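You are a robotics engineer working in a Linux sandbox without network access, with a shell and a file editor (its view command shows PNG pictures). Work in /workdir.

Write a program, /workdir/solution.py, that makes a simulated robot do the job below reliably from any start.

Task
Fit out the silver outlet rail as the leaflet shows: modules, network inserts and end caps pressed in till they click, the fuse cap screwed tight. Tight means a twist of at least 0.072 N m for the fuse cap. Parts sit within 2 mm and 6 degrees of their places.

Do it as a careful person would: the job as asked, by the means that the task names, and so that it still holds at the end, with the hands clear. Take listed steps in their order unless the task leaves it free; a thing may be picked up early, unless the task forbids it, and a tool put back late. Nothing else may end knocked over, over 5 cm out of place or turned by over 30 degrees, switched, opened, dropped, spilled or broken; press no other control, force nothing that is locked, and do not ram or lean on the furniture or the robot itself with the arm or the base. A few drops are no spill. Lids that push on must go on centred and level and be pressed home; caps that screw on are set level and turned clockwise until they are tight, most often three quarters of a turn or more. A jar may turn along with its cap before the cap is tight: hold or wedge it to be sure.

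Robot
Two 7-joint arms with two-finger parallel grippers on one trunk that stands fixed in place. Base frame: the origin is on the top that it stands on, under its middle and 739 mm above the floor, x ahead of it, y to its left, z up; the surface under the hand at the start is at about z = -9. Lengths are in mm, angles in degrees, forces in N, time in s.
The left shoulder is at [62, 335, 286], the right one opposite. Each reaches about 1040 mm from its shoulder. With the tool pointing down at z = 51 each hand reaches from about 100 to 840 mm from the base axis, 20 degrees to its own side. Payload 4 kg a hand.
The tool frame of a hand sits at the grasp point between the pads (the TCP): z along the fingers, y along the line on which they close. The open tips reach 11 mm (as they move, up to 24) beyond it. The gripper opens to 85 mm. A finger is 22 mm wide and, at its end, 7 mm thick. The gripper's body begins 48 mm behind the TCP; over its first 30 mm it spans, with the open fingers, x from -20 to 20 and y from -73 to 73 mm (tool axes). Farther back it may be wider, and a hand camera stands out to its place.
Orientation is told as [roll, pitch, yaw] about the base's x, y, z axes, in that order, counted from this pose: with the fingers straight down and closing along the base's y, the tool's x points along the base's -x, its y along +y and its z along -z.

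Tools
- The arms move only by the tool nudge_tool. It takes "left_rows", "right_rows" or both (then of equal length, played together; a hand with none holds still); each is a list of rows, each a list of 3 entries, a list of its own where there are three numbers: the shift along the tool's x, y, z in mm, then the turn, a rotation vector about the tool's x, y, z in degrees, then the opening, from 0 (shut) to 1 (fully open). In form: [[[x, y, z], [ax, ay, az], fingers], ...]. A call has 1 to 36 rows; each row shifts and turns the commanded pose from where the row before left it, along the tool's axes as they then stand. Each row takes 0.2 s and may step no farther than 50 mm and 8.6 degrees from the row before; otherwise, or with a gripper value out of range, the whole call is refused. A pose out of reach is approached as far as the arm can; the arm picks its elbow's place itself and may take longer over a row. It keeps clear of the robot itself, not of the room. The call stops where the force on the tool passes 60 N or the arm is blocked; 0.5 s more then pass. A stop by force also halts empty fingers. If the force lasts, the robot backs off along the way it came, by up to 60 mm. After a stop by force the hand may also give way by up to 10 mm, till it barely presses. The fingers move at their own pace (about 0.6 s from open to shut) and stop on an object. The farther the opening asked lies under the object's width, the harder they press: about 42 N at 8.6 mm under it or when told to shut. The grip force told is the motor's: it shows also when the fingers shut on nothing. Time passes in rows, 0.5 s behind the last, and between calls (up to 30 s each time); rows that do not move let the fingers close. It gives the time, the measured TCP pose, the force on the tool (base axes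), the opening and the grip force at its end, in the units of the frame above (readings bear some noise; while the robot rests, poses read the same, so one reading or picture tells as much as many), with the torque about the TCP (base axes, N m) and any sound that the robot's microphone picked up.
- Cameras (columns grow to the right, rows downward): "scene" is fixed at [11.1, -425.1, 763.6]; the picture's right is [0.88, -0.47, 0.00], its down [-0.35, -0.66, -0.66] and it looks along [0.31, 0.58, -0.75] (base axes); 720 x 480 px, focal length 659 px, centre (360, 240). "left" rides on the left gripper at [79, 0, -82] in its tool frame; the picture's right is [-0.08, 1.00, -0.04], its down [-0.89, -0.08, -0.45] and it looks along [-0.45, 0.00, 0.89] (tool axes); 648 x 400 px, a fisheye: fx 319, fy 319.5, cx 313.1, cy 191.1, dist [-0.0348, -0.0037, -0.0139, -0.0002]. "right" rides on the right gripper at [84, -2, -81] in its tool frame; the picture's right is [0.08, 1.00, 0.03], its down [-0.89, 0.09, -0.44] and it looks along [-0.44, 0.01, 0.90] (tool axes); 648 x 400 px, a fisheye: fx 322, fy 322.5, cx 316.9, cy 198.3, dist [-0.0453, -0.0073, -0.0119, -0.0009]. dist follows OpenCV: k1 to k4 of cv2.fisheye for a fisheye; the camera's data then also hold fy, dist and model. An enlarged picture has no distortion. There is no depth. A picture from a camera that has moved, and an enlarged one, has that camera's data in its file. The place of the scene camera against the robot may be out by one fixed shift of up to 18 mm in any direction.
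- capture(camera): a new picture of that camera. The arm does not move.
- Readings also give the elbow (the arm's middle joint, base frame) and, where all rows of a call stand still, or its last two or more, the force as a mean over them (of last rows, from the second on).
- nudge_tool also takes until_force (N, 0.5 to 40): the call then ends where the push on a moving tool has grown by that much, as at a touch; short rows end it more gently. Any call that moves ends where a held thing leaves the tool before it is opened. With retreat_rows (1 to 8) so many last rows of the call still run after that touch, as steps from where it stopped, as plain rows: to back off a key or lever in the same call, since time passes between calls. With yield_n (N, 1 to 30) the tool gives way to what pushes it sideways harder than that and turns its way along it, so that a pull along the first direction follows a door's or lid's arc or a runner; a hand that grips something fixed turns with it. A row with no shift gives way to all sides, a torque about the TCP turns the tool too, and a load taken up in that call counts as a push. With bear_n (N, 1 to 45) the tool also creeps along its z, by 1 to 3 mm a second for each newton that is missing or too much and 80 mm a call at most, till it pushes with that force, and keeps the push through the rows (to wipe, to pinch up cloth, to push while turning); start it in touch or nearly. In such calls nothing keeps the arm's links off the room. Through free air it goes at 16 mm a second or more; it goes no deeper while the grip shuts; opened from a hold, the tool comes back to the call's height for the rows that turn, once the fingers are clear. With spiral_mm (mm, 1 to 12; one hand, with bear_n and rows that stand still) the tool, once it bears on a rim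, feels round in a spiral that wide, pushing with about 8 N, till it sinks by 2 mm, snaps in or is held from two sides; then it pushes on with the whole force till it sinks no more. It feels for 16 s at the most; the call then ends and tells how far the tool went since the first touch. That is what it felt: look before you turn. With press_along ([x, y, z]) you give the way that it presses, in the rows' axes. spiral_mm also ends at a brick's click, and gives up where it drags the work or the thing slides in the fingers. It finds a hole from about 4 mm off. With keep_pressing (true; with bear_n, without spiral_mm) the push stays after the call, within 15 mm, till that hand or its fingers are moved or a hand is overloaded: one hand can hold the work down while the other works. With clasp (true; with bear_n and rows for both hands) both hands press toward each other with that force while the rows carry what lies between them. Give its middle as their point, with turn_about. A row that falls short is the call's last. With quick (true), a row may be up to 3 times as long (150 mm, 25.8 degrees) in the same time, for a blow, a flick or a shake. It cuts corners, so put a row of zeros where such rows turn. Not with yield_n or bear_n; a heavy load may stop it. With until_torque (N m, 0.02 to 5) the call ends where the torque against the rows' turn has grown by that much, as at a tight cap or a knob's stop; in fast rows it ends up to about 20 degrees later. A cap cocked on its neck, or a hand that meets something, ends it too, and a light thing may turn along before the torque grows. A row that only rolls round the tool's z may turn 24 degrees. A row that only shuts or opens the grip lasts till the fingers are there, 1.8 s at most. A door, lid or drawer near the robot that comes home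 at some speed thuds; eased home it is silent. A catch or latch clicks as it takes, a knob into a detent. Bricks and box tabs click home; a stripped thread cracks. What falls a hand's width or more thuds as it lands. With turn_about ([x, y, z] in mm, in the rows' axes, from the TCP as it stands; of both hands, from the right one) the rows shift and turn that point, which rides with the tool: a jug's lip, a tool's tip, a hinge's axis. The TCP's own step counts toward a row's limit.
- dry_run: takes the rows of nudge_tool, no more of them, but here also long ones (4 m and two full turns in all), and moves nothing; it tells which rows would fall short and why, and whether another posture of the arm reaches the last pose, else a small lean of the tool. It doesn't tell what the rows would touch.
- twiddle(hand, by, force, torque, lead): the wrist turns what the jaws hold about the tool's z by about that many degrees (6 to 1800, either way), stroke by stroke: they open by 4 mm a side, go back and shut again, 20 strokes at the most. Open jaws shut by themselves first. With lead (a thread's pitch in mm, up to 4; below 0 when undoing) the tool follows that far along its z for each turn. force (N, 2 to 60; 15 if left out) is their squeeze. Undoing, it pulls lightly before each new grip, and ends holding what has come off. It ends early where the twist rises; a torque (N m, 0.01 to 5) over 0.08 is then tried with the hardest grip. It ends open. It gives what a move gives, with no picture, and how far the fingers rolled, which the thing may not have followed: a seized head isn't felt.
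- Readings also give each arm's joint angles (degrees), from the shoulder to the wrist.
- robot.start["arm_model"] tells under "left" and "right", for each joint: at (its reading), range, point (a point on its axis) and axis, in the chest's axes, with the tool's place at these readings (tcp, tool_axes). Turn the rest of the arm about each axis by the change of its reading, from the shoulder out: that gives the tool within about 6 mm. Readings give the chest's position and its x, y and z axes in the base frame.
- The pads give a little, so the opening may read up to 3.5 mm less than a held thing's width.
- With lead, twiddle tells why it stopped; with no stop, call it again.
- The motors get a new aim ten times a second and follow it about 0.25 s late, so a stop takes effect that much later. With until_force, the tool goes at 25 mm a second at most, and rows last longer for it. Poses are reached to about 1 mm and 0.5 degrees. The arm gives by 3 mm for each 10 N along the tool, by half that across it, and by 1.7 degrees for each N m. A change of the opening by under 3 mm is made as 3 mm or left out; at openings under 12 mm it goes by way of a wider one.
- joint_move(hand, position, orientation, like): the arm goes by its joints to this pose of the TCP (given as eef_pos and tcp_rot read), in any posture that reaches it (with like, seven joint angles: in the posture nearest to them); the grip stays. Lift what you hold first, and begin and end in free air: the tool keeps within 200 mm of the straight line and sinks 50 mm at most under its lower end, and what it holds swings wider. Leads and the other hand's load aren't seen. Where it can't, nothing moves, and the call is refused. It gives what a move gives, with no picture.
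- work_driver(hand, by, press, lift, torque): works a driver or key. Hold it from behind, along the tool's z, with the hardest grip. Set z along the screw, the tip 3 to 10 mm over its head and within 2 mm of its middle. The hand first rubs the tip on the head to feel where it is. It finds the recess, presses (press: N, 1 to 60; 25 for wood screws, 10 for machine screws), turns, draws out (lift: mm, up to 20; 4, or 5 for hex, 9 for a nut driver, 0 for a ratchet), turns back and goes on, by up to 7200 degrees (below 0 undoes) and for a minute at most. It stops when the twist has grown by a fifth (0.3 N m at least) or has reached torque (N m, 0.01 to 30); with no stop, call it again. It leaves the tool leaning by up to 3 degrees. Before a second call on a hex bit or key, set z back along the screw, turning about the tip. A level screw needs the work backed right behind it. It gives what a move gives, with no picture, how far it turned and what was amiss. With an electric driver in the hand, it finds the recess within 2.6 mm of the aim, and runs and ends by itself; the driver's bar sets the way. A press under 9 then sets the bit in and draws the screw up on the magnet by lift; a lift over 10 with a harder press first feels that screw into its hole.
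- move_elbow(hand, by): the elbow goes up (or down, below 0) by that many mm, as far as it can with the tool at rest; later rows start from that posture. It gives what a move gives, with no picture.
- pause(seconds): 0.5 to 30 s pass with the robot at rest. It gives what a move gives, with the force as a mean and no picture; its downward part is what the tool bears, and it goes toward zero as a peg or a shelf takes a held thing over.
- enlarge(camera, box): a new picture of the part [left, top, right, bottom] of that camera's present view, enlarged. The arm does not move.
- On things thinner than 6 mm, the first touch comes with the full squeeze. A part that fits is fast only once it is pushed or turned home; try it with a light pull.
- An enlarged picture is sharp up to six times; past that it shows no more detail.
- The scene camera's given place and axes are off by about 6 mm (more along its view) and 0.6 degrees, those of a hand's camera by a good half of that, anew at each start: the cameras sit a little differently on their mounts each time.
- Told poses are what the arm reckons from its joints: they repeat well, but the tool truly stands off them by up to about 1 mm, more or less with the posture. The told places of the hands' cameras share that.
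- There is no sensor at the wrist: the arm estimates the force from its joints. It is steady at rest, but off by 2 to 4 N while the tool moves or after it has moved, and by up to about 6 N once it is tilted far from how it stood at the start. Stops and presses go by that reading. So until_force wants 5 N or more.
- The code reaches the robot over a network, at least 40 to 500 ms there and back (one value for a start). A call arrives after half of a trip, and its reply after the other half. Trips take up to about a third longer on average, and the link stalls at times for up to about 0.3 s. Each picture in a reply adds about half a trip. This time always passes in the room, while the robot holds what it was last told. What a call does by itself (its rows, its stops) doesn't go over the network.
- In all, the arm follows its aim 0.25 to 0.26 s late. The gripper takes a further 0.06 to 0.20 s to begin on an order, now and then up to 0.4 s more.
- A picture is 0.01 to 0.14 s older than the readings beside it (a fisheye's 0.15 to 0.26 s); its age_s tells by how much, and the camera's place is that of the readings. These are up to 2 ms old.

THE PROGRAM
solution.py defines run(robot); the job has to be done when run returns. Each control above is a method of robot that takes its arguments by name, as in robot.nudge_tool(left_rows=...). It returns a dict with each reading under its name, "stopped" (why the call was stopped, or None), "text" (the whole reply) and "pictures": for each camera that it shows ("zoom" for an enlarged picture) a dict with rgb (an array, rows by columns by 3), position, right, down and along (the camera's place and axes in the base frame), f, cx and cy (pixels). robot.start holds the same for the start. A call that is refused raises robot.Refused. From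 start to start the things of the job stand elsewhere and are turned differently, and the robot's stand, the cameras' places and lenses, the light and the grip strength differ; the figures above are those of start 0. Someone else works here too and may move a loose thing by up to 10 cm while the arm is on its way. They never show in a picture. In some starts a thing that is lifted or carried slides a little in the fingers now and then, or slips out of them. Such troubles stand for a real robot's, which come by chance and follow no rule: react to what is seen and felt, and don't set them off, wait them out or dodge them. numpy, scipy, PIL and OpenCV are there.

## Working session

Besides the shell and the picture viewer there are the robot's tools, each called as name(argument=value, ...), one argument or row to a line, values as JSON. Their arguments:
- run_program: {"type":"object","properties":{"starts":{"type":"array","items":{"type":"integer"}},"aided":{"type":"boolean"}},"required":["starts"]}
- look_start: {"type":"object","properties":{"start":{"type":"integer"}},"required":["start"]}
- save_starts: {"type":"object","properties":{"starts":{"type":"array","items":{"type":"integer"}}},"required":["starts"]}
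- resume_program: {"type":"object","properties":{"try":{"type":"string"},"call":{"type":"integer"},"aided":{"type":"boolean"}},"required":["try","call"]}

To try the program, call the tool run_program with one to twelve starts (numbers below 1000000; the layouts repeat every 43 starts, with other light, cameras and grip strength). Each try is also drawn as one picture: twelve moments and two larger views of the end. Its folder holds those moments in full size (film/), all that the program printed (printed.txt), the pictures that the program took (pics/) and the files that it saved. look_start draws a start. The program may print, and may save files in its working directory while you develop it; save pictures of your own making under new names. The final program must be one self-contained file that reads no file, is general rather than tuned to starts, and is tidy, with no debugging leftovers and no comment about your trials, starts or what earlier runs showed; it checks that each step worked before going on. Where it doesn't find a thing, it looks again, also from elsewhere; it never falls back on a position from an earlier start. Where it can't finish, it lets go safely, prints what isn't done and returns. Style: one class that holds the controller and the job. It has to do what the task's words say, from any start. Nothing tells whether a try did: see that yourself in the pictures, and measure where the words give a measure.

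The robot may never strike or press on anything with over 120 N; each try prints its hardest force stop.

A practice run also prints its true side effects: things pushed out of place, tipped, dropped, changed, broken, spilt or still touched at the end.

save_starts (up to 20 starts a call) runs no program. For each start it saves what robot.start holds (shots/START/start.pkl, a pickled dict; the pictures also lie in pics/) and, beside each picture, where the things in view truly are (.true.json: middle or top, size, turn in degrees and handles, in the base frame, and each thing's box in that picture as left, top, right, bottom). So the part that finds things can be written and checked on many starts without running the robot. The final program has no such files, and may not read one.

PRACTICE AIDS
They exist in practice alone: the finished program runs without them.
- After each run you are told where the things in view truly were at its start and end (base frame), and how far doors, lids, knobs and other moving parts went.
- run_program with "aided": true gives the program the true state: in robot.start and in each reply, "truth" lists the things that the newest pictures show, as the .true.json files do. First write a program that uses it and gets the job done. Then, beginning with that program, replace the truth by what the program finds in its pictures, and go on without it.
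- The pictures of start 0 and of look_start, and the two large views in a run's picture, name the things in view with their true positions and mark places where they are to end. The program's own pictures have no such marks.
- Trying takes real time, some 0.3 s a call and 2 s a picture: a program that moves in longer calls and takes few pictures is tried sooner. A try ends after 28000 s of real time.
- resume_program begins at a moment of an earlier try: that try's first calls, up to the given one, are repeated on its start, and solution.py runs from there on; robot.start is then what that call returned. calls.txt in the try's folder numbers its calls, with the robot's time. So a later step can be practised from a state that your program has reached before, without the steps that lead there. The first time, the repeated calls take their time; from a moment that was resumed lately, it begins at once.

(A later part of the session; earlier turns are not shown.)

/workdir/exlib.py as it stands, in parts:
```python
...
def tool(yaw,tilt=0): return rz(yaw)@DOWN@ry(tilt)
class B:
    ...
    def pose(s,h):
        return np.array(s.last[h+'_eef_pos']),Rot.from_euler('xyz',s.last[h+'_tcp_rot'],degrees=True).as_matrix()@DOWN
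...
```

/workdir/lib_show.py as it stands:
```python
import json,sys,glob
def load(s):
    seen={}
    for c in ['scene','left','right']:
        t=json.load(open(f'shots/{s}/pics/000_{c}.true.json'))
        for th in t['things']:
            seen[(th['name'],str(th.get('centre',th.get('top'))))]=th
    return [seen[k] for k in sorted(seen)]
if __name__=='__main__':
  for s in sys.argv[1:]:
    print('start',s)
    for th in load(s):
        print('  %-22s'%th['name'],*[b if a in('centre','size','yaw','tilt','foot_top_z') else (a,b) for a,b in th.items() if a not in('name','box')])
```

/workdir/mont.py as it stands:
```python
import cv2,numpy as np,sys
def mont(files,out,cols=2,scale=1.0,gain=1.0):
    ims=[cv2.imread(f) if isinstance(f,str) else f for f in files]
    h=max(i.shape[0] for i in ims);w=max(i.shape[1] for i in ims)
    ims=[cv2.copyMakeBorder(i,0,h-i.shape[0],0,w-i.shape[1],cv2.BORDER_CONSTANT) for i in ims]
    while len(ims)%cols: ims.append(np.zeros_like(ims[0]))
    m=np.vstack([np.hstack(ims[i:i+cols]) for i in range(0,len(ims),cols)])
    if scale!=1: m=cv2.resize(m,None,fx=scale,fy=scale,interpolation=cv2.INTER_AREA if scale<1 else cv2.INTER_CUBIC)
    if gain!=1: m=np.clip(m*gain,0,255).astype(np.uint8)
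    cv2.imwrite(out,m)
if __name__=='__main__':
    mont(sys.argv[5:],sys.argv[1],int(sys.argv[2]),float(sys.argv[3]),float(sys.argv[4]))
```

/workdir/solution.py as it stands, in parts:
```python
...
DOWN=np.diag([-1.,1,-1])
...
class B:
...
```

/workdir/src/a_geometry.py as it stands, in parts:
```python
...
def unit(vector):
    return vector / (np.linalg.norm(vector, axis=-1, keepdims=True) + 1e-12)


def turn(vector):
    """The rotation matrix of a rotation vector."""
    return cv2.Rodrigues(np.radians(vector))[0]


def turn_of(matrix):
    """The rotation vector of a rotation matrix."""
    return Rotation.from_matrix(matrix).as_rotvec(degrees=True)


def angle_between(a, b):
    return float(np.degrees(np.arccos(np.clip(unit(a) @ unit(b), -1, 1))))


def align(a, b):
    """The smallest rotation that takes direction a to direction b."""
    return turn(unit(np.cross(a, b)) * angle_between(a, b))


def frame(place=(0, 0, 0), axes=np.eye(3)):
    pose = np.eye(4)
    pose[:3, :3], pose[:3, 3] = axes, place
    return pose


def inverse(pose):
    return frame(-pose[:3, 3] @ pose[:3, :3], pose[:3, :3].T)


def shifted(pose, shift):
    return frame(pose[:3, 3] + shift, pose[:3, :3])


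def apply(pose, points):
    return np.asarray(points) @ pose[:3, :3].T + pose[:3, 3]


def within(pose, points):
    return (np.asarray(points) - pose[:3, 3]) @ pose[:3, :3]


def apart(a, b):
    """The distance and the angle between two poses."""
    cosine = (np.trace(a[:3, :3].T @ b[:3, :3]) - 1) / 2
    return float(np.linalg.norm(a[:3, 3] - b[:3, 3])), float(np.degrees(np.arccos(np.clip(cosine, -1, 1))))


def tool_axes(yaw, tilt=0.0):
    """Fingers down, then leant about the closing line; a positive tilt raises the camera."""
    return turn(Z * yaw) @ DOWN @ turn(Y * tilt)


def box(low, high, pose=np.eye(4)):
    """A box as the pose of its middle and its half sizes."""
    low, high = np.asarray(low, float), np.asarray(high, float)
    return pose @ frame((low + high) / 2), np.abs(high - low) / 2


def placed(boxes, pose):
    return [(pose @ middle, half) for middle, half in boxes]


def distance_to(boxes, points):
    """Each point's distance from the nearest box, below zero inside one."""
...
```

run_program(
  starts=[0],
  aided=true,
)

```text
start 0: the program crashed; ended at 218 s after 111 calls; force stops 1, the hardest at 61 N; side effects: pw fuse cap is still touched; pressed on wall shelf with the arm or base; picture: runs/011_start0/film.png
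truly, at the start (base frame, mm): black switch module middle [307.0, 76.0, 13.0], turned -56.0 degrees; grey fuse module middle [411.0, 278.0, 10.0], turned -119.0 degrees; white mains module middle [357.0, 2.0, 12.0], turned -73.0 degrees; white mains module middle [422.0, 11.0, 11.0], turned 135.0 degrees; red backup module middle [349.0, 286.0, 12.0], turned -137.0 degrees; green charger module middle [297.0, -63.0, 12.0], turned -88.0 degrees; yellow video module middle [343.0, 174.0, 12.0], turned -54.0 degrees; teal data module middle [383.0, 102.0, 12.0], turned -171.0 degrees; fuse cap middle [441.0, -68.0, 3.0], turned 81.0 degrees; network insert middle [349.0, -108.0, 3.0], turned -55.0 degrees; blue end cap middle [291.0, 221.0, 5.0], turned -13.0 degrees; network insert middle [281.0, -166.0, 3.0], turned -160.0 degrees; blue end cap middle [401.0, -143.0, 16.0], turned 90.0 degrees; outlet rail leaflet middle [570.0, 167.0, 123.0], turned -83.0 degrees; outlet kit board middle [292.0, 45.0, -1.0], turned -86.0 degrees; outlet rail middle [221.0, 41.0, 12.0], turned -86.0 degrees
truly, at the end (base frame, mm): black switch module middle [302.0, 76.0, 13.0], turned -57.0 degrees; grey fuse module middle [435.0, 263.0, 6.0], turned -118.0 degrees; white mains module middle [351.0, 2.0, 12.0], turned -74.0 degrees; white mains module middle [418.0, 11.0, 10.0], turned 135.0 degrees; red backup module middle [346.0, 286.0, 12.0], turned -137.0 degrees; green charger module middle [348.0, -57.0, 12.0], turned -85.0 degrees; yellow video module middle [339.0, 174.0, 12.0], turned -55.0 degrees; teal data module middle [379.0, 101.0, 12.0], turned -171.0 degrees; fuse cap middle [441.0, -69.0, 105.0], turned 81.0 degrees; network insert middle [345.0, -99.0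, 3.0], turned -176.0 degrees; blue end cap middle [288.0, 221.0, 5.0], turned -14.0 degrees; network insert middle [269.0, -165.0, 3.0], turned 86.0 degrees; blue end cap middle [289.0, -154.0, 14.0], turned 39.0 degrees; outlet rail middle [216.0, 43.0, 12.0], turned -87.0 degrees; outlet kit board middle [286.0, 46.0, -1.0], turned -87.0 degrees; outlet rail leaflet middle [570.0, 167.0, 123.0], turned -83.0 degrees
ant on something, up to 65 N', ''), ('hardest press of base, trunk or arm so far', '113 N'), ('stops so far', '26, the hardest at 61 N')]
jm dt 1.2  212.0 [259.7, -130.2, 37.0] [7.1, 2.1, 92.0] F [-0.1, 0.4, 3.4] T [0.01, 0.06, -0.1] op 38.4 0.5 ['the right upper arm leant on something, up to 42 N', 'hardest press of base, trunk or arm so far: 113 N', 'stops so far: 26, the hardest at 61 N', 'stopped (right hand): the held thing left the tool; the commanded pose is now the measured one'] [('the right upper arm leant on something, up to 42 N', ''), ('hardest press of base, trunk or arm so far', '113 N'), ('stops so far', '26, the hardest at 61 N')]
go err [ 0 214.3 [441.1, -68.4, 28.1] [-0.1, 0.1, 45.2] F [-0.4, -0.6, -0.8] T [0.15, 0.09, 0.01] op 38.4 0.0 ['the left forearm leant on something, up to 14 N', 'hardest press of base, trunk or arm so far: 113 N', 'stops so far: 26, the hardest at 61 N'] [('the left forearm leant on something, up to 14 N', ''), ('hardest press of base, trunk or arm so far', '113 N'), ('stops so far', '26, the hardest at 61 N')]
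fingers 0 215.6 [440.9, -68.0, 28.4] [-0.1, 0.1, 45.1] F [-0.2, -0.3, -1.0] T [0.17, 0.1, -0.03] op 21.1 41.6 ['the left forearm leant on something, up to 10 N', 'hardest press of base, trunk or arm so far: 113 N', 'stops so far: 26, the hardest at 61 N'] [('the left forearm leant on something, up to 10 N', ''), ('hardest press of base, trunk or arm so far', '113 N'), ('stops so far', '26, the hardest at 61 N')]
go err [-0 217.3 [440.8, -69.1, 130.5] [-0.1, 0.1, 45.2] F [-0.6, -0.2, 0.1] T [0.16, 0.06, -0.13] op 21.1 42.5 ['the left forearm leant on something, up to 11 N', 'hardest press of base, trunk or arm so far: 113 N', 'stops so far: 26, the hardest at 61 N'] [('the left forearm leant on something, up to 11 N', ''), ('hardest press of base, trunk or arm so far', '113 N'), ('stops so far', '26, the hardest at 61 N')]
refused [np.float64(214.09306275222542), np.float64(139.7738044364765), 130] it found no way there; nothing moved
Traceback (most recent call last):
  File "solution.py", line 141, in run
    R=tool(94); assert b.jm('right',[p[0],p[1],130],R); b.go('right',[p[0],p[1],75],R); b.shoot('right',p+[0,0,35],40)
                       ~~~~^^^^^^^^^^^^^^^^^^^^^^^^^^^
AssertionError
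```

```bash
cd /workdir && cut -c1-300 runs/011_start0/printed.txt | sed 's/ T \[[^]]*\]//' | head -16
```

```text
go err [0. 3.6 [330.4, 450.1, 220.0] [-0.3, -0.2, 0.1] F [0.1, -0.4, 0.7] op 85.3 0.1  
fingers 65 4.9 [425.2, -176.0, 306.6] [0.0, -0.1, 0.0] F [-0.1, 0.1, -0.1] op 65.2 0.1  
jm dt 1.9  6.8 [423.8, -188.0, 344.8] [1.1, -6.1, -1.8] F [-1.2, -1.0, 0.3] op 65.2 0.0 ['the right forearm leant on something, up to 17 N', 'stops so far: 1', 'stopped (right hand): the arm was blocked; the commanded pose is now the measured one'] [('the right forearm leant on
go err [   9.5 [401.8, -30.8, 179.3] [0.3, -3.0, 4.1] F [0.8, -0.7, 0.8] op 65.2 0.1 ['right hand out of reach, approached as far as the arm can: row 9 (row 9: joint 1 at its end (1 is at the shoulder); short by 26.0 mm and 1.0 degrees)', 'the right forearm leant on something, 
fingers 0 11.2 [401.5, -31.0, 179.7] [0.5, -2.8, 4.1] F [0.7, -0.4, 0.3] op 0.0 33.3 ['stops so far: 1'] [('stops so far', 1)]
go err [   12.2 [402.5, -30.1, 179.7] [0.6, -2.8, 3.7] F [0.6, -0.4, 0.0] op 0.0 34.2 ['right hand out of reach, approached as far as the arm can: row 1 (row 1: joint 1 at its end (1 is at the shoulder); short by 28.0 mm and 1.0 degrees)', 'stops so far: 1'] [('stops so far', 1
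jm dt 6.9  19.1 [267.2, -154.1, 124.0] [-25.0, 18.1, 73.7] F [-0.8, -1.5, 1.8] op 0.0 33.8 ['the right upper arm leant on something, up to 47 N', 'hardest press of base, trunk or arm so far: 46 N', 'stops so far: 2', 'stopped (right hand): the arm was blocked (upper arm on someth
go err [ 3 20.6 [265.3, -150.0, 122.4] [-24.3, 17.8, 74.7] F [-0.2, -1.2, 1.4] op 0.0 33.4 ['the right upper arm leant on something, up to 64 N', 'hardest press of base, trunk or arm so far: 64 N', 'stops so far: 3', 'stopped in row 2 (right hand): the arm was blocked (upper arm 
guard err  22.6 [262.5, -146.9, 121.2] [-23.7, 17.5, 75.4] F [0.4, -0.2, 1.4] op 0.0 33.7 ['the right upper arm leant on something, up to 70 N', 'hardest press of base, trunk or arm so far: 70 N', 'stops so far: 4', 'stopped in row 2 (right hand): the arm was blocked (upper arm 
still {} 24.1 [262.4, -146.5, 121.4] [-23.7, 17.5, 75.4] F [0.4, -0.3, 1.2] op 0.0 33.8 ['the right upper arm leant on something, up to 56 N', 'hardest press of base, trunk or arm so far: 70 N', 'stops so far: 4'] [('the right upper arm leant on something, up to 56 N', ''), ('ha
still {'be 28.4 [264.3, -148.5, 115.6] [-23.8, 17.2, 75.6] F [-1.0, -0.8, 0.1] op 0.0 33.5 ['the right upper arm leant on something, up to 89 N', 'hardest press of base, trunk or arm so far: 89 N', 'stops so far: 5', 'stopped in row 7 (right hand): the arm was blocked (upper ar
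still {'be 29.8 [268.8, -150.0, 111.7] [-24.5, 16.8, 75.4] F [-1.2, -1.5, -0.3] op 0.0 34.2 ['the right upper arm leant on something, up to 67 N', 'hardest press of base, trunk or arm so far: 89 N', 'stops so far: 6', 'stopped in row 4 (right hand): the arm was blocked (upper ar
still {'be 32.0 [278.3, -161.2, 84.8] [-24.4, 16.9, 75.4] F [-2.0, -0.8, 0.8] op 0.0 33.6 ['hardest press of base, trunk or arm so far: 89 N', 'stops so far: 6'] [('hardest press of base, trunk or arm so far', '89 N'), ('stops so far', 6)]
still {'be 34.1 [290.8, -174.3, 53.7] [-24.4, 16.9, 75.4] F [-0.8, -1.5, 0.8] op 0.0 33.7 ['hardest press of base, trunk or arm so far: 89 N', 'stops so far: 6'] [('hardest press of base, trunk or arm so far', '89 N'), ('stops so far', 6)]
still {'be 36.1 [302.7, -187.7, 21.7] [-24.4, 16.9, 75.3] F [-0.4, -0.5, 1.3] op 0.0 33.4 ['hardest press of base, trunk or arm so far: 89 N', 'stops so far: 6'] [('hardest press of base, trunk or arm so far', '89 N'), ('stops so far', 6)]
fingers 65 38.2 [303.1, -187.7, 23.1] [-24.3, 16.7, 75.2] F [0.8, -1.9, 4.8] op 65.7 0.0 ['hardest press of base, trunk or arm so far: 89 N', 'stops so far: 6'] [('hardest press of base, trunk or arm so far', '89 N'), ('stops so far', 6)]
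```

```bash
cd /workdir && cat >> src/a_geometry.py <<'EOF'

def gaps_between(ones, others):
    """The gap between each box of one list and each of another, below zero where they overlap."""
    a, b = np.array([one[0] for one in ones])[:, None], np.array([other[0] for other in others])[None]
    half_a, half_b = np.array([one[1] for one in ones])[:, None], np.array([other[1] for other in others])[None]
    axes_a, axes_b = np.broadcast_arrays(a[..., :3, :3].swapaxes(2, 3), b[..., :3, :3].swapaxes(2, 3))
    crossed = np.cross(axes_a[:, :, :, None], axes_b[:, :, None]).reshape(len(ones), len(others), 9, 3)
    tests = np.concatenate([axes_a, axes_b, unit(crossed + 1e-5)], 2).swapaxes(2, 3)
    spans = half_a[:, :, None] @ np.abs(axes_a @ tests) + half_b[:, :, None] @ np.abs(axes_b @ tests)
    return (np.abs((a - b)[:, :, None, :3, 3] @ tests) - spans).max((2, 3))


def poses_between(a, b, step, swing):
    """Evenly spaced poses that lead from one pose to another."""
    spin = turn_of(a[:3, :3].T @ b[:3, :3])
    count = int(max(apart(a, b)[0] / step, np.linalg.norm(spin) / swing)) + 1
    return [frame(a[:3, 3] + (b - a)[:3, 3] * share, a[:3, :3] @ turn(spin * share))
            for share in np.arange(1, count + 1) / count]

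EOF
cat > src/d_arm.py <<'EOF'

# ---------------------------------------------------------------------------------------------
# The arms. Joint angles come as rows of seven, many postures at a time.
# ---------------------------------------------------------------------------------------------

MIRROR = {'left': np.array([1, 1, 1]), 'right': np.array([1, -1, 1])}
OTHER = {'left': 'right', 'right': 'left'}
SENSES = {'left': np.array([-1, 1, 1, 1, 1, 1, 1]), 'right': np.array([1, 1, -1, 1, -1, 1, -1])}
JOINT_RANGE = np.array([175, 126, 175, 145, 175, 117, 175])
JOINT_RESERVE = np.array([7, 7, 7, 3, 7, 5, 7])
SHOULDER = np.array([60.0, 330.0, 285.8])
UPPER_ARM, FOREARM, HAND = 420.8, 314.3, 309.5
LINKS = [(Z, [0, 5.4, 0]), (Y, [0, 6.4, UPPER_ARM / 2]), (Z, [0, -6.4, UPPER_ARM / 2]), (Y, [0, -6.4, FOREARM]),
         (Z, [0, 0, 0]), (Y, [0, 0, 0]), (Z, [0, 0, HAND])]
HALF_TURN = np.diag([-1.0, -1.0, 1.0])
WIDEST = 85.0


def tip_reach(opening):
    """How far the fingertips stand out beyond the TCP."""
    return np.sqrt(57.5 ** 2 - (opening / 2 - 5.7) ** 2) - 33


def gripper_boxes(opening):
    """A hand in its tool frame: the two pads, the fingers behind them, the body and the camera."""
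    tip, half = tip_reach(opening), opening / 2
    fingers = [(11, half, half + 7.5, tip, tip - 38), (14, half - 2, half + 24, tip - 33, tip - 48),
               (20, half - 12, half + 33, tip - 44, -92)]
    return [box([-x, side * inner, front], [x, side * outer, back])
            for x, inner, outer, front, back in fingers for side in (-1, 1)] + [
        box([-30, -38, -62], [30, 38, -100]), box([-38, -38, -100], [38, 38, -300]),
        box([-56, -15, -85], [-32, 15, -123]), box([60, -24, -76], [105, 24, -122]),
        box([38, -47, -143], [82, 47, -167])]


def spins(axis, angles):
    return Rotation.from_rotvec(np.outer(angles, axis), degrees=True).as_matrix()


def arm_chain(hand, joints):
    """For each posture, the joints' places and axes and the tool's pose."""
    place, axes = np.tile(SHOULDER * MIRROR[hand], (len(joints), 1)), np.eye(3)
    pivots, hinges = [], []
    for (axis, link), angles in zip(LINKS, (joints * SENSES[hand]).T):
        axes = axes @ spins(axis, angles)
        pivots.append(place)
        hinges.append(axes @ axis)
        place = place + axes @ (link * MIRROR[hand])
    tools = np.tile(np.eye(4), (len(joints), 1, 1))
    tools[:, :3, :3], tools[:, :3, 3] = axes @ HALF_TURN, place
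    return np.stack(pivots, 1), np.stack(hinges, 1), tools


def follow(hand, joints, pose):
    """The postures that reach a nearby pose with the least joint motion, and which of them do."""
    for _ in range(3):
        pivots, hinges, tools = arm_chain(hand, joints)
        miss = np.hstack([(pose - tools)[:, :3, 3] / 300,
                          Rotation.from_matrix(pose[:3, :3] @ tools[:, :3, :3].swapaxes(1, 2)).as_rotvec()])
        rates = np.concatenate([np.cross(hinges, tools[:, None, :3, 3] - pivots) / 300, hinges], 2)
        step = rates @ np.linalg.solve(rates.swapaxes(1, 2) @ rates + 1e-4 * np.eye(6), miss[..., None])
        joints = joints + np.degrees(step[..., 0]).clip(-25, 25)
    return joints, np.abs(miss).max(1) < 0.005


def postures_for(hand, pose):
    """Postures that about reach a pose, with the elbow all around its circle."""
    wrist = pose[:3, 3] - HAND * pose[:3, 2] - SHOULDER * MIRROR[hand]
    span = np.linalg.norm(wrist)
    if not 245 < span < 715:
        return np.zeros((0, 7))
    bend = np.degrees(np.arccos((span ** 2 - UPPER_ARM ** 2 - FOREARM ** 2) / (2 * UPPER_ARM * FOREARM)))
    rise = np.degrees(np.arccos((span ** 2 + UPPER_ARM ** 2 - FOREARM ** 2) / (2 * UPPER_ARM * span)))
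    aim = turn(Z * np.degrees(np.arctan2(wrist[1], wrist[0]))) @ turn(Y * angle_between(Z, wrist))
    upper = aim @ spins(Z, np.arange(-105, 106, 10)) @ turn(Y * -rise)
    rest = (upper @ turn(Y * bend)).swapaxes(1, 2) @ pose[:3, :3] @ HALF_TURN

    def both_ways(matrices):
        angles = Rotation.from_matrix(matrices).as_euler('ZYZ', degrees=True)
        return angles, (angles * [1, -1, 1] + [360, 180, 360]) % 360 - 180

    return np.vstack([np.column_stack([shoulder, np.full(len(upper), bend), hand_end])
                      for shoulder in both_ways(upper) for hand_end in both_ways(rest)]) * SENSES[hand]


def leeway(hand, joints, obstacles, carried):
    """For each posture, the mm to spare at many points of the arm and at the ends of its joints.

    carried is the boxes that ride with the tool.
    """
    pivots, _, tools = arm_chain(hand, joints)
    shoulder, elbow, wrist, tip = pivots[:, 1], pivots[:, 3], pivots[:, 4], tools[:, :3, 3]
    balls = [(shoulder + (elbow - shoulder) * share, 85) for share in (0.5, 0.67, 0.84, 1)]
    balls += [(elbow + (wrist - elbow) * share, 75) for share in (0.25, 0.5, 0.75, 1)]
    balls += [(wrist + (tip - wrist) * share, 55) for share in (0.2, 0.4, 0.6)]
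    signs = np.array(list(itertools.product((-1, 1), repeat=3)))
    corners = np.vstack([apply(middle, signs * half) for middle, half in carried])
    corners = corners @ tools[:, :3, :3].swapaxes(1, 2) + tip[:, None]
    centres, radii = zip(*balls)
    return np.hstack([distance_to(obstacles, np.stack(centres, 1)) - radii,
                      3 * (JOINT_RANGE - JOINT_RESERVE - np.abs(joints)), 3 * (joints[:, 3:4] - 25),
                      5 * distance_to(obstacles, corners)])


def arm_boxes(hand, joints, opening):
    """The boxes that an arm fills in one posture."""
    pivots, _, tools = arm_chain(hand, joints[None])
    boxes = placed(gripper_boxes(opening), tools[0])
    for start, end, radius in ((pivots[0, 1], pivots[0, 3], 55), (pivots[0, 3], pivots[0, 4], 48)):
        boxes.append(box([-radius] * 3, [radius, radius, np.linalg.norm(end - start) + radius],
                         frame(start, align(Z, end - start))))
    return boxes


def find_way(start, goals, is_free, random):
    """Postures with free straight lines between them, from start to one of the goals, or None."""
    def open_line(a, b):
        return is_free(np.linspace(a, b, int(np.abs(a - b).max() / 2.5) + 2)).all()

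    def branch(tree, index):
        return [] if index is None else branch(tree, tree[index][1]) + [tree[index][0]]

    def attach(tree, posture):
        order = np.argsort([np.linalg.norm((node - posture)[:6]) for node, _ in tree])
        parent = next((index for index in order[:3] if open_line(tree[index][0], posture)), None)
        if parent is not None:
            tree.append((posture, parent))
        return parent is not None

    for goal in goals:
        if open_line(start, goal):
            return [start, goal]
    trees = [(start, None)], [(goal, None) for goal in goals]
    for scatter in np.linspace(8, 70, 30):
        ends = goals[random.integers(len(goals), size=80)]
        samples = start + (ends - start) * random.random((80, 1)) + random.normal(0, scatter, (80, 7))
        for posture in samples[is_free(samples)][:10]:
            if all([attach(tree, posture) for tree in trees]):
                way = branch(trees[0], -1) + branch(trees[1], -1)[-2::-1]
                for index in range(len(way) - 2, 0, -1):
                    if open_line(way[index - 1], way[index + 1]):
                        del way[index]
                return way
    return None

EOF
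cat > dev.py <<'EOF'
import glob,pickle,time,sys
for _f in sorted(glob.glob('/workdir/src/*.py')): exec(compile(open(_f).read(),_f,'exec'))
from mont import mont
import lib_show
def start(n): return pickle.load(open(f'/workdir/shots/{n}/start.pkl','rb'))
def true_board(T):
    bd=[t for t in T if 'board' in t['name']][0]; s=bd['size'][0]/540
    return frame([*bd['centre'][:2],bd['foot_top_z'][0]+6*s],turn(Z*bd['yaw'])),s
np.set_printoptions(precision=2,suppress=True,linewidth=170)
EOF
python - <<'EOF'
from dev import *
for n in range(43):
    S=start(n); T=lib_show.load(n); B,s=true_board(T); out=[]
    for h in MIRROR:
        q=np.array(S[h+'_joint angles']); pv,_,tl=arm_chain(h,q[None])
        e=within(B,pv[0,[0,3,4]]).round().astype(int)
        out.append('%.1f q2 %4d q6 %4d sh %s el %s wz %d'%(np.linalg.norm(tl[0,:3,3]-S[h+'_eef_pos']),q[1],q[5],e[0,:2],e[1],e[2,2]))
    sh=[t for t in T if 'shirt' in t['name']]
    if n%2==0: print(n,*out,within(B,sh[0].get('centre',sh[0].get('top'))).round() if sh else '',within(B,sh[0]['corners'])[:,0].min().round() if sh else '')
EOF
```

```text
0 1.0 q2   16 q6   65 sh [-300 -212] el [-245 -108  693] wz 565 0.4 q2  -45 q6   94 sh [ 358 -258] el [516  -9 590] wz 619  
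2 1.0 q2   35 q6   86 sh [-242 -240] el [-390  -51  625] wz 608 1.0 q2   33 q6   71 sh [ 412 -332] el [ 475 -109  631] wz 533 [416. -18.  35.] 302.0
4 0.5 q2   26 q6   74 sh [-470 -283] el [-353 -135  666] wz 584 0.3 q2   41 q6   89 sh [ 189 -260] el [102  12 600] wz 592 [417. -17.  35.] 303.0
6 0.4 q2   18 q6   75 sh [-275 -331] el [-324 -215  688] wz 612 0.7 q2   37 q6   79 sh [ 380 -251] el [502 -33 626] wz 572 [416. -16.  35.] 304.0
8 0.1 q2   27 q6   67 sh [-422 -264] el [-288 -121  654] wz 532 0.9 q2   42 q6   90 sh [ 237 -218] el [123  48 587] wz 583  
10 0.1 q2   39 q6   91 sh [-447 -212] el [-293    8  607] wz 616 0.2 q2   22 q6   74 sh [ 201 -338] el [ 156 -179  670] wz 581 [417. -19.  35.] 304.0
12 0.7 q2   55 q6   94 sh [-565 -193] el [-513  146  530] wz 560 0.8 q2   29 q6   72 sh [  94 -227] el [253 -95 652] wz 557 [417. -17.  35.] 303.0
14 0.8 q2   43 q6  100 sh [-463 -253] el [-329    4  587] wz 647 0.7 q2  -39 q6   96 sh [ 195 -207] el [  2 -16 603] wz 633 [416. -18.  35.] 303.0
16 0.3 q2   38 q6   80 sh [-452 -161] el [-344   74  619] wz 570 0.5 q2   17 q6   66 sh [ 204 -230] el [ 284 -131  688] wz 561 [417. -17.  35.] 303.0
18 0.4 q2   15 q6   72 sh [-189 -310] el [-230 -208  688] wz 595 1.1 q2   37 q6   78 sh [ 465 -218] el [533  26 618] wz 556  
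20 0.7 q2   37 q6   73 sh [-304 -178] el [-339   73  617] wz 532 0.1 q2   36 q6   91 sh [ 350 -270] el [462 -51 623] wz 636  
22 0.6 q2   43 q6   93 sh [-461 -186] el [-299   52  592] wz 610 0.4 q2  -51 q6   95 sh [ 199 -197] el [ 512 -115  554] wz 587 [416. -19.  35.] 303.0
24 0.5 q2   31 q6   68 sh [-345 -308] el [-265 -103  646] wz 533 0.5 q2  -51 q6  100 sh [ 307 -205] el [589 -43 554] wz 618  
26 0.7 q2   19 q6   71 sh [-399 -174] el [-279 -100  682] wz 582 0.8 q2  -30 q6   88 sh [ 247 -311] el [ 441 -232  650] wz 646  
28 0.7 q2   31 q6   69 sh [-345 -305] el [-261 -100  641] wz 534 0.9 q2   40 q6   85 sh [ 314 -259] el [ 533 -101  605] wz 585  
30 0.4 q2   20 q6   74 sh [-317 -223] el [-220 -110  677] wz 594 0.2 q2  -42 q6   92 sh [ 342 -257] el [506 -34 600] wz 616 [416. -17.  35.] 303.0
32 0.7 q2   38 q6   74 sh [-446 -171] el [-250    1  620] wz 533 0.5 q2   41 q6   87 sh [ 213 -194] el [137  82 598] wz 582 [416. -20.  35.] 303.0
34 0.4 q2   40 q6   80 sh [-455 -108] el [-351  139  608] wz 563 0.8 q2  -50 q6  100 sh [ 190 -245] el [ 507 -216  559] wz 623 [416. -18.  35.] 303.0
36 0.6 q2   28 q6   75 sh [-189 -350] el [-285 -182  656] wz 580 0.9 q2   14 q6   71 sh [ 459 -224] el [ 409 -134  691] wz 590 [416. -18.  35.] 303.0
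38 0.7 q2   40 q6   83 sh [-285 -184] el [-380   66  610] wz 579 0.3 q2   33 q6   69 sh [ 368 -276] el [465 -71 639] wz 533 [416. -17.  35.] 302.0
40 0.5 q2   35 q6   87 sh [-167 -331] el [-354 -185  636] wz 629 0.5 q2   37 q6   88 sh [ 481 -205] el [452  47 624] wz 616  
42 1.1 q2   37 q6   78 sh [-480 -107] el [-361  114  626] wz 565 1.0 q2  -41 q6   98 sh [ 170 -222] el [-14  -9 601] wz 644 [416. -21.  35.] 302.0
```

```bash
cd /workdir && grep -h "guard err  129.7" runs/010_start0/printed.txt | cut -c130-420; cat > src/m_controller.py <<'EOF'

class Setback(Exception):
    """A step did not work out."""


class RailFitter:
    def __init__(self, robot):
        self.robot, self.state = robot, robot.start
        self.random = np.random.default_rng(0)
        self.asked = dict.fromkeys(MIRROR, WIDEST)
        self.load = {hand: [] for hand in MIRROR}
        self.room, self.ceiling = [], 100.0

    # ----- The controller -----

    def tool(self, hand):
        axes = Rotation.from_euler('xyz', self.state[f'{hand}_tcp_rot'], degrees=True).as_matrix() @ DOWN
        return frame(self.state[f'{hand}_eef_pos'], axes)

    def joints(self, hand):
        return np.array(self.state[f'{hand}_joint angles'], float)

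    def opening(self, hand):
        return self.state[f'{hand}_opening']

    def force(self, hand):
        return np.array(self.state[f'{hand}_contact_force'], float)

    def arm(self, hand):
        return arm_boxes(hand, self.joints(hand), self.opening(hand))

    def carried(self, hand):
        return gripper_boxes(self.opening(hand)) + self.load[hand]

    def command(self, control, **arguments):
        try:
            self.state = {**self.state, **getattr(self.robot, control)(**arguments)}
        except self.robot.Refused as refusal:
            raise Setback(f'{control} was refused: {refusal}') from refusal
        return self.state['stopped']

    def play(self, hand, rows, **options):
        """Sends rows of a shift and a turn each. Tells why the robot stopped early, if it did."""
        rows = [[list(map(float, shift)), list(map(float, spin)), float(self.asked[hand] / WIDEST)]
                for shift, spin in rows]
        for first in range(0, len(rows), 36):
            if self.command('nudge_tool', **{f'{hand}_rows': rows[first:first + 36]}, **options):
                break
        return self.state['stopped']

    def steer(self, hand, poses, step=35.0, **options):
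        """Moves the tool in straight lines through poses."""
        here, rows = self.tool(hand), []
        for pose in poses:
            for ahead in poses_between(here, pose, step, 8.0):
                change, here = inverse(here) @ ahead, ahead
                rows.append((change[:3, 3], turn_of(change[:3, :3])))
        return self.play(hand, rows, **options)

    def stay(self, hand, rows=1, **options):
        return self.play(hand, [(np.zeros(3), np.zeros(3))] * rows, **options)

    def set_fingers(self, hand, opening):
        self.asked[hand] = float(np.clip(opening, 0, WIDEST))
        self.stay(hand)

    def move(self, hand, poses, step=35.0):
        """A move that is meant to go through."""
        stopped = self.steer(hand, poses, step)
        if stopped or max(apart(self.tool(hand), poses[-1])) > 4:
            raise Setback(f'the {hand} hand did not arrive: {stopped}')

    def raised(self, pose, carried):
        """The pose lifted as far as needed to pass over everything on the board."""
        lowest = min(middle[2, 3] - np.abs(middle[2, :3]) @ half for middle, half in carried)
        return shifted(pose, Z * max(0.0, self.ceiling - lowest))

    def track(self, hand, joints, poses, obstacles, carried, least=0.0):
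        """Of postures at the first pose, those that can go on through the rest, and their leeway."""
        starts, spare = joints, np.full(len(joints), 1e3)
        for pose in [poses[0]] + [step for a, b in itertools.pairwise(poses) for step in poses_between(a, b, 40, 10)]:
            if len(joints):
                joints, reached = follow(hand, joints, pose)
                spare = np.minimum(spare, (leeway(hand, joints, obstacles, carried) - least).min(1))
                good = reached & (spare >= 0)
                starts, joints, spare = starts[good], joints[good], spare[good]
        return starts, spare

    def postures(self, hand, poses, carried):
        """The postures in which an arm can go through poses, the handiest first."""
        joints, spare = self.track(hand, postures_for(hand, poses[0]), poses, self.room, carried)
        effort = np.abs(joints - self.joints(hand)) @ [1, 1, 1, 1, 0.7, 0.7, 0.3]
        return joints[np.argsort(effort + 250 * (joints[:, [1, 5]] < 0).sum(1) - 3 * spare.clip(0, 30))]

    def travel(self, hand, poses):
        """Goes through free air to the first pose, in a posture that also suits the later ones."""
        carried, obstacles = self.carried(hand), self.room + self.arm(OTHER[hand])
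        here = self.tool(hand)
        above = self.raised(here, carried)
        route = [above] + [self.raised(pose, carried) for pose in poses_between(above, poses[0], 34, 7.9)]
        least = np.minimum(leeway(hand, self.joints(hand)[None], obstacles, carried), 0) - 3
        if len(self.track(hand, self.joints(hand)[None], [here] + route + poses, obstacles, carried, least)[0]):
            return self.move(hand, route)
        if apart(here, above)[0] > 1:
            self.move(hand, [above])
        goals = self.postures(hand, route[-1:] + poses, carried)[:12]
        obstacles = obstacles + [box([-900, -1200, -50], [1200, 1200, self.ceiling - 3])]
        least = np.minimum(leeway(hand, self.joints(hand)[None], obstacles, carried), 0) - 3
        way = len(goals) and find_way(
            self.joints(hand), follow(hand, goals, route[-1])[0],
            lambda joints: (leeway(hand, joints, obstacles, carried) >= least).all(1), self.random)
        if not way:
            raise Setback(f'the {hand} arm finds no way')
        for a, b in itertools.pairwise(way):
            stages = np.linspace(a, b, int(np.abs(b - a)[:6].max() / 45) + 2)[1:]
            for joints, pose in zip(stages, arm_chain(hand, stages)[2]):
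                angles = Rotation.from_matrix(pose[:3, :3] @ DOWN).as_euler('xyz', degrees=True)
                if self.command('joint_move', hand=hand, position=pose[:3, 3].tolist(),
                                orientation=angles.tolist(), like=joints.tolist()):
                    raise Setback(f'the {hand} arm was stopped: {self.state["stopped"]}')
        return None
EOF
cat > build.py <<'EOF'
"""build.py [dev file ...]: concatenates src/*.py and dev add-ons into solution.py"""
import glob,sys
parts=[open(f).read().strip('\n') for f in sorted(glob.glob('src/*.py'))]
text=''
for p in parts: text+=(('\n\n' if p.startswith('    ') else '\n\n\n') if text else '')+p
text+='\n'
for f in sys.argv[1:]: text+='\n\n'+open(f).read()
open('solution.py','w').write(text); compile(text,'solution.py','exec'); print(text.count('\n'),'lines')
EOF
cat > trace.py <<'EOF'
import pickle,time,sys
np.set_printoptions(precision=2,suppress=True,linewidth=200)
LOG=open('log.txt','w',buffering=1)
def log(*a): print(*a,file=LOG)
_command=RailFitter.command
CALLS=[0]
def command(self,control,**a):
    h=a.get('hand') or ('left' if 'left_rows' in a else 'right' if 'right_rows' in a else getattr(self,'_h','left')); self._h=h
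    f=sys._getframe(1); names=[]
    while f and len(names)<6:
        if f.f_code.co_name not in('play','steer','stay','<lambda>'): names.append(f.f_code.co_name)
        f=f.f_back
    CALLS[0]+=1
    opts={k:(len(v) if k.endswith('rows') else v) for k,v in a.items() if k not in('hand','position','orientation','like','press_along')}
    try: r=_command(self,control,**a)
    except Setback as e:
        log('#%d REFUSED'%CALLS[0],control,h,e,np.round(a.get('like',0)),self.joints(h).round()); raise
    l=self.state
    extra=[x[:200] for x in l['text'].split('\n') if not x.startswith(('time','left_','right_','chest','left joints','right joints','stops so far','hardest'))]
    log('#%d %.0fs'%(CALLS[0],l['time']),'<'.join(names[:2]),control[:5],h[0],*['%s=%s'%(k.replace('left_','').replace('right_',''),v) for k,v in opts.items()],l[h+'_eef_pos'],l[h+'_tcp_rot'],'F',l[h+'_contact_force'],'op',l[h+'_opening'],
        *(['q',self.joints(h).round().astype(int),'dq %.0f'%abs(self.joints(h)-a['like']).max()] if 'like' in a else []),*(['T',l[h+'_torque']] if control=='twiddle' or 'until_torque' in a else []),extra or '')
    return r
RailFitter.command=command
def true_board(T):
    bd=[t for t in T if 'board' in t['name']][0]; s=bd['size'][0]/540
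    return frame([*bd['centre'][:2],bd['foot_top_z'][0]+6*s],turn(Z*bd['yaw'])),s
EOF
cat > src/e_room.py <<'EOF'
def fixtures(bench):
    """What stands around the workplace, whose frame lies on the bench under the board's middle."""
    spans = [([-1500, -41, 685], [900, 400, 800]), ([690, -900, 0], [900, 900, 1200]),
             ([-1500, 395, 0], [900, 600, 1200]), ([305, -160, 0], [580, 170, 60]), ([335, -120, 0], [560, 140, 145]),
             ([-1500, -1200, -200], [900, 400, -1])]
    robot = [box([-20, -20, 0], [20, 20, 1200]), box([-95, -55, 0], [95, 55, 130])]
    robot += [box((SHOULDER - [50, 50, 290]) * side, (SHOULDER + [50, 50, 45]) * side) for side in MIRROR.values()]
    return [box(low, high, bench) for low, high in spans] + robot
EOF
cat > t_phys.py <<'EOF'
def run(robot):
    b=RailFitter(robot); T=robot.start['truth']; B,s=true_board(T); a=-86; Rb=B[:3,:3]; C=np.array([221,41,-3.7])
    b.room=fixtures(shifted(B,-6*Z))+[box([-210,-5,0],[210,100,320],frame([570,167,-9],turn(Z*-83))@frame([0,-96,0],turn(X*-33)))]; b.ceiling=60
    def zoom(h): robot.enlarge(camera=h,box=[215,130,415,330]); CALLS[0]+=1
    def pick(h,p,yaw,w,z,R=None):
        P=frame([*p,z],tool_axes(yaw) if R is None else R); b.set_fingers(h,w+16); b.travel(h,[shifted(P,70*Z),P]); b.move(h,[P]); b.set_fingers(h,0); b.load[h]=[box([-20,-25,0],[20,25,48])]
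    def put(h,x,yaw,ztop,w,y=0,full=True):
        p=C+Rb@[x*s,y*s,0]; P=frame([*p[:2],ztop],tool_axes(yaw))
        b.travel(h,[shifted(P,40*Z),shifted(P,-30*Z)]); b.move(h,[shifted(P,6*Z)]); b.stay(h); b.move(h,[shifted(P,5*Z)]); zoom(h)
        b.steer(h,[shifted(P,-40*Z)],step=2,until_force=8)
        b.stay(h,3)
        if full:
            b.stay(h,10,bear_n=10,spiral_mm=3)
            for f in (15,25,35,45): b.stay(h,6,bear_n=f)
        zoom(h); b.set_fingers(h,w+16); b.load[h]=[]; b.move(h,[frame([*p[:2],85],P[:3,:3])]); zoom(h)
        return frame([*p[:2],0],P[:3,:3])
    def press(h,P):
        b.set_fingers(h,0); b.move(h,[shifted(P,85*Z)]); b.steer(h,[shifted(P,20*Z)],step=3,until_force=6)
        for i in range(16):
            b.play(h,[([0,0,2],[0,0,0])])
            if b.force(h)[2]>45: break
        b.move(h,[shifted(P,100*Z)]); b.set_fingers(h,60); zoom(h)
    b.travel('left',[frame([330,520,220],tool_axes(40))])
    pick('right',(383.5,102),9,49,27-9+20)
    press('right',put('right',127.5,94,38+32,49))
    pick('right',(401,-143),90,49,35-14+20)
    press('right',put('right',161.8,94,41+23,49,full=False))
    b.travel('right',[frame([400,-330,220],tool_axes(45))])
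    pick('left',(411.5,278),61,49,25-9+20)
    P=put('left',-105,-86,38+32,49,full=False); press('left',P)
    b.travel('left',[frame([330,520,220],tool_axes(40))])
    pick('right',(441,-68),45,22,16-10+23); h='right'
    P=frame(P[:3,3],tool_axes(94)); b.travel(h,[shifted(P,110*Z),shifted(P,50*Z)]); b.move(h,[shifted(P,82*Z)]); zoom(h)
    b.steer(h,[shifted(P,30*Z)],step=2,until_force=6); b.stay(h,10,bear_n=8,spiral_mm=3); zoom(h)
    for i in range(2):
        b.command('twiddle',hand='right',by=720,force=20,torque=0.1,lead=2); zoom(h)
EOF
python build.py trace.py t_phys.py
```

```text
1 (left hand): the force on the tool changed by as much as was asked; the commanded pose now lies on the row's line, as far along as the tool got"] 
693 lines
```

run_program(
  starts=[0],
  aided=true,
)

```text
start 0: the program crashed; ended at 2 s after 1 calls; force stops 0; side effects: none; picture: runs/012_start0/film.png
truly, at the start (base frame, mm): black switch module middle [307.0, 76.0, 13.0], turned -56.0 degrees; grey fuse module middle [411.0, 278.0, 10.0], turned -119.0 degrees; white mains module middle [357.0, 2.0, 12.0], turned -73.0 degrees; white mains module middle [422.0, 11.0, 11.0], turned 135.0 degrees; red backup module middle [349.0, 286.0, 12.0], turned -137.0 degrees; green charger module middle [297.0, -63.0, 12.0], turned -88.0 degrees; yellow video module middle [343.0, 174.0, 12.0], turned -54.0 degrees; teal data module middle [383.0, 102.0, 12.0], turned -171.0 degrees; fuse cap middle [441.0, -68.0, 3.0], turned 81.0 degrees; network insert middle [349.0, -108.0, 3.0], turned -55.0 degrees; blue end cap middle [291.0, 221.0, 5.0], turned -13.0 degrees; network insert middle [281.0, -166.0, 3.0], turned -160.0 degrees; blue end cap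 middle [401.0, -143.0, 16.0], turned 90.0 degrees; outlet rail leaflet middle [570.0, 167.0, 123.0], turned -83.0 degrees; outlet kit board middle [292.0, 45.0, -1.0], turned -86.0 degrees; outlet rail middle [221.0, 41.0, 12.0], turned -86.0 degrees
truly, at the end (base frame, mm): black switch module middle [307.0, 76.0, 13.0], turned -56.0 degrees; grey fuse module middle [411.0, 278.0, 10.0], turned -119.0 degrees; white mains module middle [357.0, 2.0, 12.0], turned -73.0 degrees; white mains module middle [422.0, 11.0, 11.0], turned 135.0 degrees; red backup module middle [349.0, 286.0, 12.0], turned -137.0 degrees; green charger module middle [297.0, -63.0, 12.0], turned -88.0 degrees; yellow video module middle [343.0, 174.0, 12.0], turned -54.0 degrees; teal data module middle [383.0, 102.0, 12.0], turned -171.0 degrees; fuse cap middle [441.0, -68.0, 3.0], turned 81.0 degrees; network insert middle [349.0, -108.0, 3.0], turned -55.0 degrees; blue end cap middle [291.0, 221.0, 5.0], turned -13.0 degrees; network insert middle [281.0, -166.0, 3.0], turned -160.0 degrees; blue end cap middle [401.0, -143.0, 16.0], turned 90.0 degrees; outlet rail leaflet middle [570.0, 167.0, 123.0], turned -83.0 degrees; outlet kit board middle [292.0, 45.0, -1.0], turned -86.0 degrees; outlet rail middle [221.0, 41.0, 12.0], turned -86.0 degrees
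Traceback (most recent call last):
  File "solution.py", line 680, in run
    b.travel('left',[frame([330,520,220],tool_axes(40))])
    ~~~~~~~~^^^^^^^^^^^^^^^^^^^^^^^^^^^^^^^^^^^^^^^^^^^^^
  File "solution.py", line 611, in travel
    self.move(hand, [above])
    ~~~~~~~~~^^^^^^^^^^^^^^^
  File "solution.py", line 577, in move
    raise Setback(f'the {hand} hand did not arrive: {stopped}')
<run_path>.Setback: the left hand did not arrive: stopped in row 3 (left hand): the arm was blocked (forearm on something outside); the commanded pose is now the measured one
```

```bash
cd /workdir && cut -c1-330 $(ls -d runs/*_start0 | tail -1)/log.txt
```

```text
#1 2s move<travel nudge l rows=11 [426.3, 165.2, 263.0] [-0.1, 0.1, 0.2] F [-1.0, 0.9, 0.4] op 85.3 ['the left forearm leant on something, up to 47 N', 'stopped in row 3 (left hand): the arm was blocked (forearm on something outside); the commanded pose is now the measured one']
```

```bash
cd /workdir && sed -i 's/for middle, half in carried)\n        return shifted/XX/; s/np.abs(middle\[2, :3\]) @ half for middle, half in carried)/np.abs(middle[2, :3]) @ half for middle, half in placed(carried, pose))/; s/carried), 0) - 3$/carried), 0) - 1.5/' src/m_controller.py && python build.py trace.py t_phys.py && python - <<'EOF'
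from dev import *
S=start(0); B,s=true_board(lib_show.load(0)); q=np.array([S['left_joint angles']])
room=fixtures(shifted(B,-6*Z))
print(leeway('left',q,room,gripper_boxes(85))[0,:11])
q,_=follow('left',q,frame([426.3,165.2,263],tool_axes(0)))
print(leeway('left',q,room,gripper_boxes(85))[0,:11])
for n in range(43):
    S=start(n); B,s=true_board(lib_show.load(n)); room=fixtures(shifted(B,-6*Z))
    for h in MIRROR:
        l=leeway(h,np.array([S[h+'_joint angles']]),room,gripper_boxes(85))[0]
        if l.min()<-10: print(n,h,l.argmin(),l.min().round(),end='; ')
EOF
```

```text
693 lines
[ 72.15  70.84  12.51 -17.55 -56.81 -25.19   6.87  38.93 120.83 182.73 194.35]
[ 73.01  72.05  15.26 -12.71 -59.23 -31.49  -1.67  28.15 110.05 171.95 195.43]
0 left 4 -57.0; 0 right 7 -15.0; 1 right 4 -41.0; 2 left 3 -30.0; 3 left 3 -21.0; 3 right 7 -43.0; 4 left 5 -21.0; 5 left 3 -27.0; 5 right 4 -12.0; 6 left 6 -27.0; 6 right 3 -32.0; 7 left 3 -33.0; 7 right 6 -43.0; 8 left 4 -11.0; 9 right 4 -34.0; 10 left 3 -13.0; 11 left 4 -34.0; 11 right 3 -22.0; 12 right 3 -24.0; 13 left 5 -16.0; 13 right 5 -37.0; 14 left 7 -43.0; 14 right 7 -29.0; 16 left 3 -25.0; 16 right 4 -42.0; 17 right 4 -21.0; 18 left 5 -26.0; 18 right 3 -24.0; 19 right 3 -37.0; 20 left 3 -23.0; 20 right 7 -32.0; 21 left 3 -12.0; 23 left 4 -43.0; 23 right 4 -24.0; 24 left 3 -14.0; 24 right 7 -14.0; 25 left 7 -11.0; 25 right 6 -27.0; 26 left 4 -48.0; 26 right 6 -42.0; 27 left 3 -31.0; 27 right 4 -36.0; 28 left 3 -14.0; 29 left 5 -43.0; 29 right 7 -25.0; 30 left 4 -52.0; 30 right 7 -12.0; 31 left 7 -40.0; 31 right 3 -42.0; 32 left 3 -26.0; 33 left 7 -29.0; 33 right 7 -21.0; 34 left 3 -14.0; 34 right 7 -19.0; 35 left 4 -49.0; 35 right 3 -24.0; 36 left 5 -14.0; 36 right 4 -40.0; 37 left 3 -28.0; 38 left 3 -16.0; 38 right 3 -36.0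; 39 left 3 -12.0; 39 right 6 -12.0; 40 left 5 -27.0; 40 right 3 -30.0; 41 left 3 -20.0; 41 right 7 -31.0; 42 left 3 -32.0; 42 right 7 -40.0; 
```

run_program(
  starts=[0],
  aided=true,
)

```text
start 0: the program crashed; ended at 0 s after 0 calls; force stops 0; side effects: none; picture: runs/013_start0/film.png
truly, at the start (base frame, mm): black switch module middle [307.0, 76.0, 13.0], turned -56.0 degrees; grey fuse module middle [411.0, 278.0, 10.0], turned -119.0 degrees; white mains module middle [357.0, 2.0, 12.0], turned -73.0 degrees; white mains module middle [422.0, 11.0, 11.0], turned 135.0 degrees; red backup module middle [349.0, 286.0, 12.0], turned -137.0 degrees; green charger module middle [297.0, -63.0, 12.0], turned -88.0 degrees; yellow video module middle [343.0, 174.0, 12.0], turned -54.0 degrees; teal data module middle [383.0, 102.0, 12.0], turned -171.0 degrees; fuse cap middle [441.0, -68.0, 3.0], turned 81.0 degrees; network insert middle [349.0, -108.0, 3.0], turned -55.0 degrees; blue end cap middle [291.0, 221.0, 5.0], turned -13.0 degrees; network insert middle [281.0, -166.0, 3.0], turned -160.0 degrees; blue end cap middle [401.0, -143.0, 16.0], turned 90.0 degrees; outlet rail leaflet middle [570.0, 167.0, 123.0], turned -83.0 degrees; outlet kit board middle [292.0, 45.0, -1.0], turned -86.0 degrees; outlet rail middle [221.0, 41.0, 12.0], turned -86.0 degrees
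truly, at the end (base frame, mm): black switch module middle [307.0, 76.0, 13.0], turned -56.0 degrees; grey fuse module middle [411.0, 278.0, 10.0], turned -119.0 degrees; white mains module middle [357.0, 2.0, 12.0], turned -73.0 degrees; white mains module middle [422.0, 11.0, 11.0], turned 135.0 degrees; red backup module middle [349.0, 286.0, 12.0], turned -137.0 degrees; green charger module middle [297.0, -63.0, 12.0], turned -88.0 degrees; yellow video module middle [343.0, 174.0, 12.0], turned -54.0 degrees; teal data module middle [383.0, 102.0, 12.0], turned -171.0 degrees; fuse cap middle [441.0, -68.0, 3.0], turned 81.0 degrees; network insert middle [349.0, -108.0, 3.0], turned -55.0 degrees; blue end cap middle [291.0, 221.0, 5.0], turned -13.0 degrees; network insert middle [281.0, -166.0, 3.0], turned -160.0 degrees; blue end cap middle [401.0, -143.0, 16.0], turned 90.0 degrees; outlet rail leaflet middle [570.0, 167.0, 123.0], turned -83.0 degrees; outlet kit board middle [292.0, 45.0, -1.0], turned -86.0 degrees; outlet rail middle [221.0, 41.0, 12.0], turned -86.0 degrees
Traceback (most recent call last):
  File "solution.py", line 680, in run
    b.travel('left',[frame([330,520,220],tool_axes(40))])
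    ~~~~~~~~^^^^^^^^^^^^^^^^^^^^^^^^^^^^^^^^^^^^^^^^^^^^^
  File "solution.py", line 619, in travel
    raise Setback(f'the {hand} arm finds no way')
<run_path>.Setback: the left arm finds no way
```

```bash
cd /workdir && cut -c1-330 $(ls -d runs/*_start0 | tail -1)/log.txt
```

```text
(no output)
```

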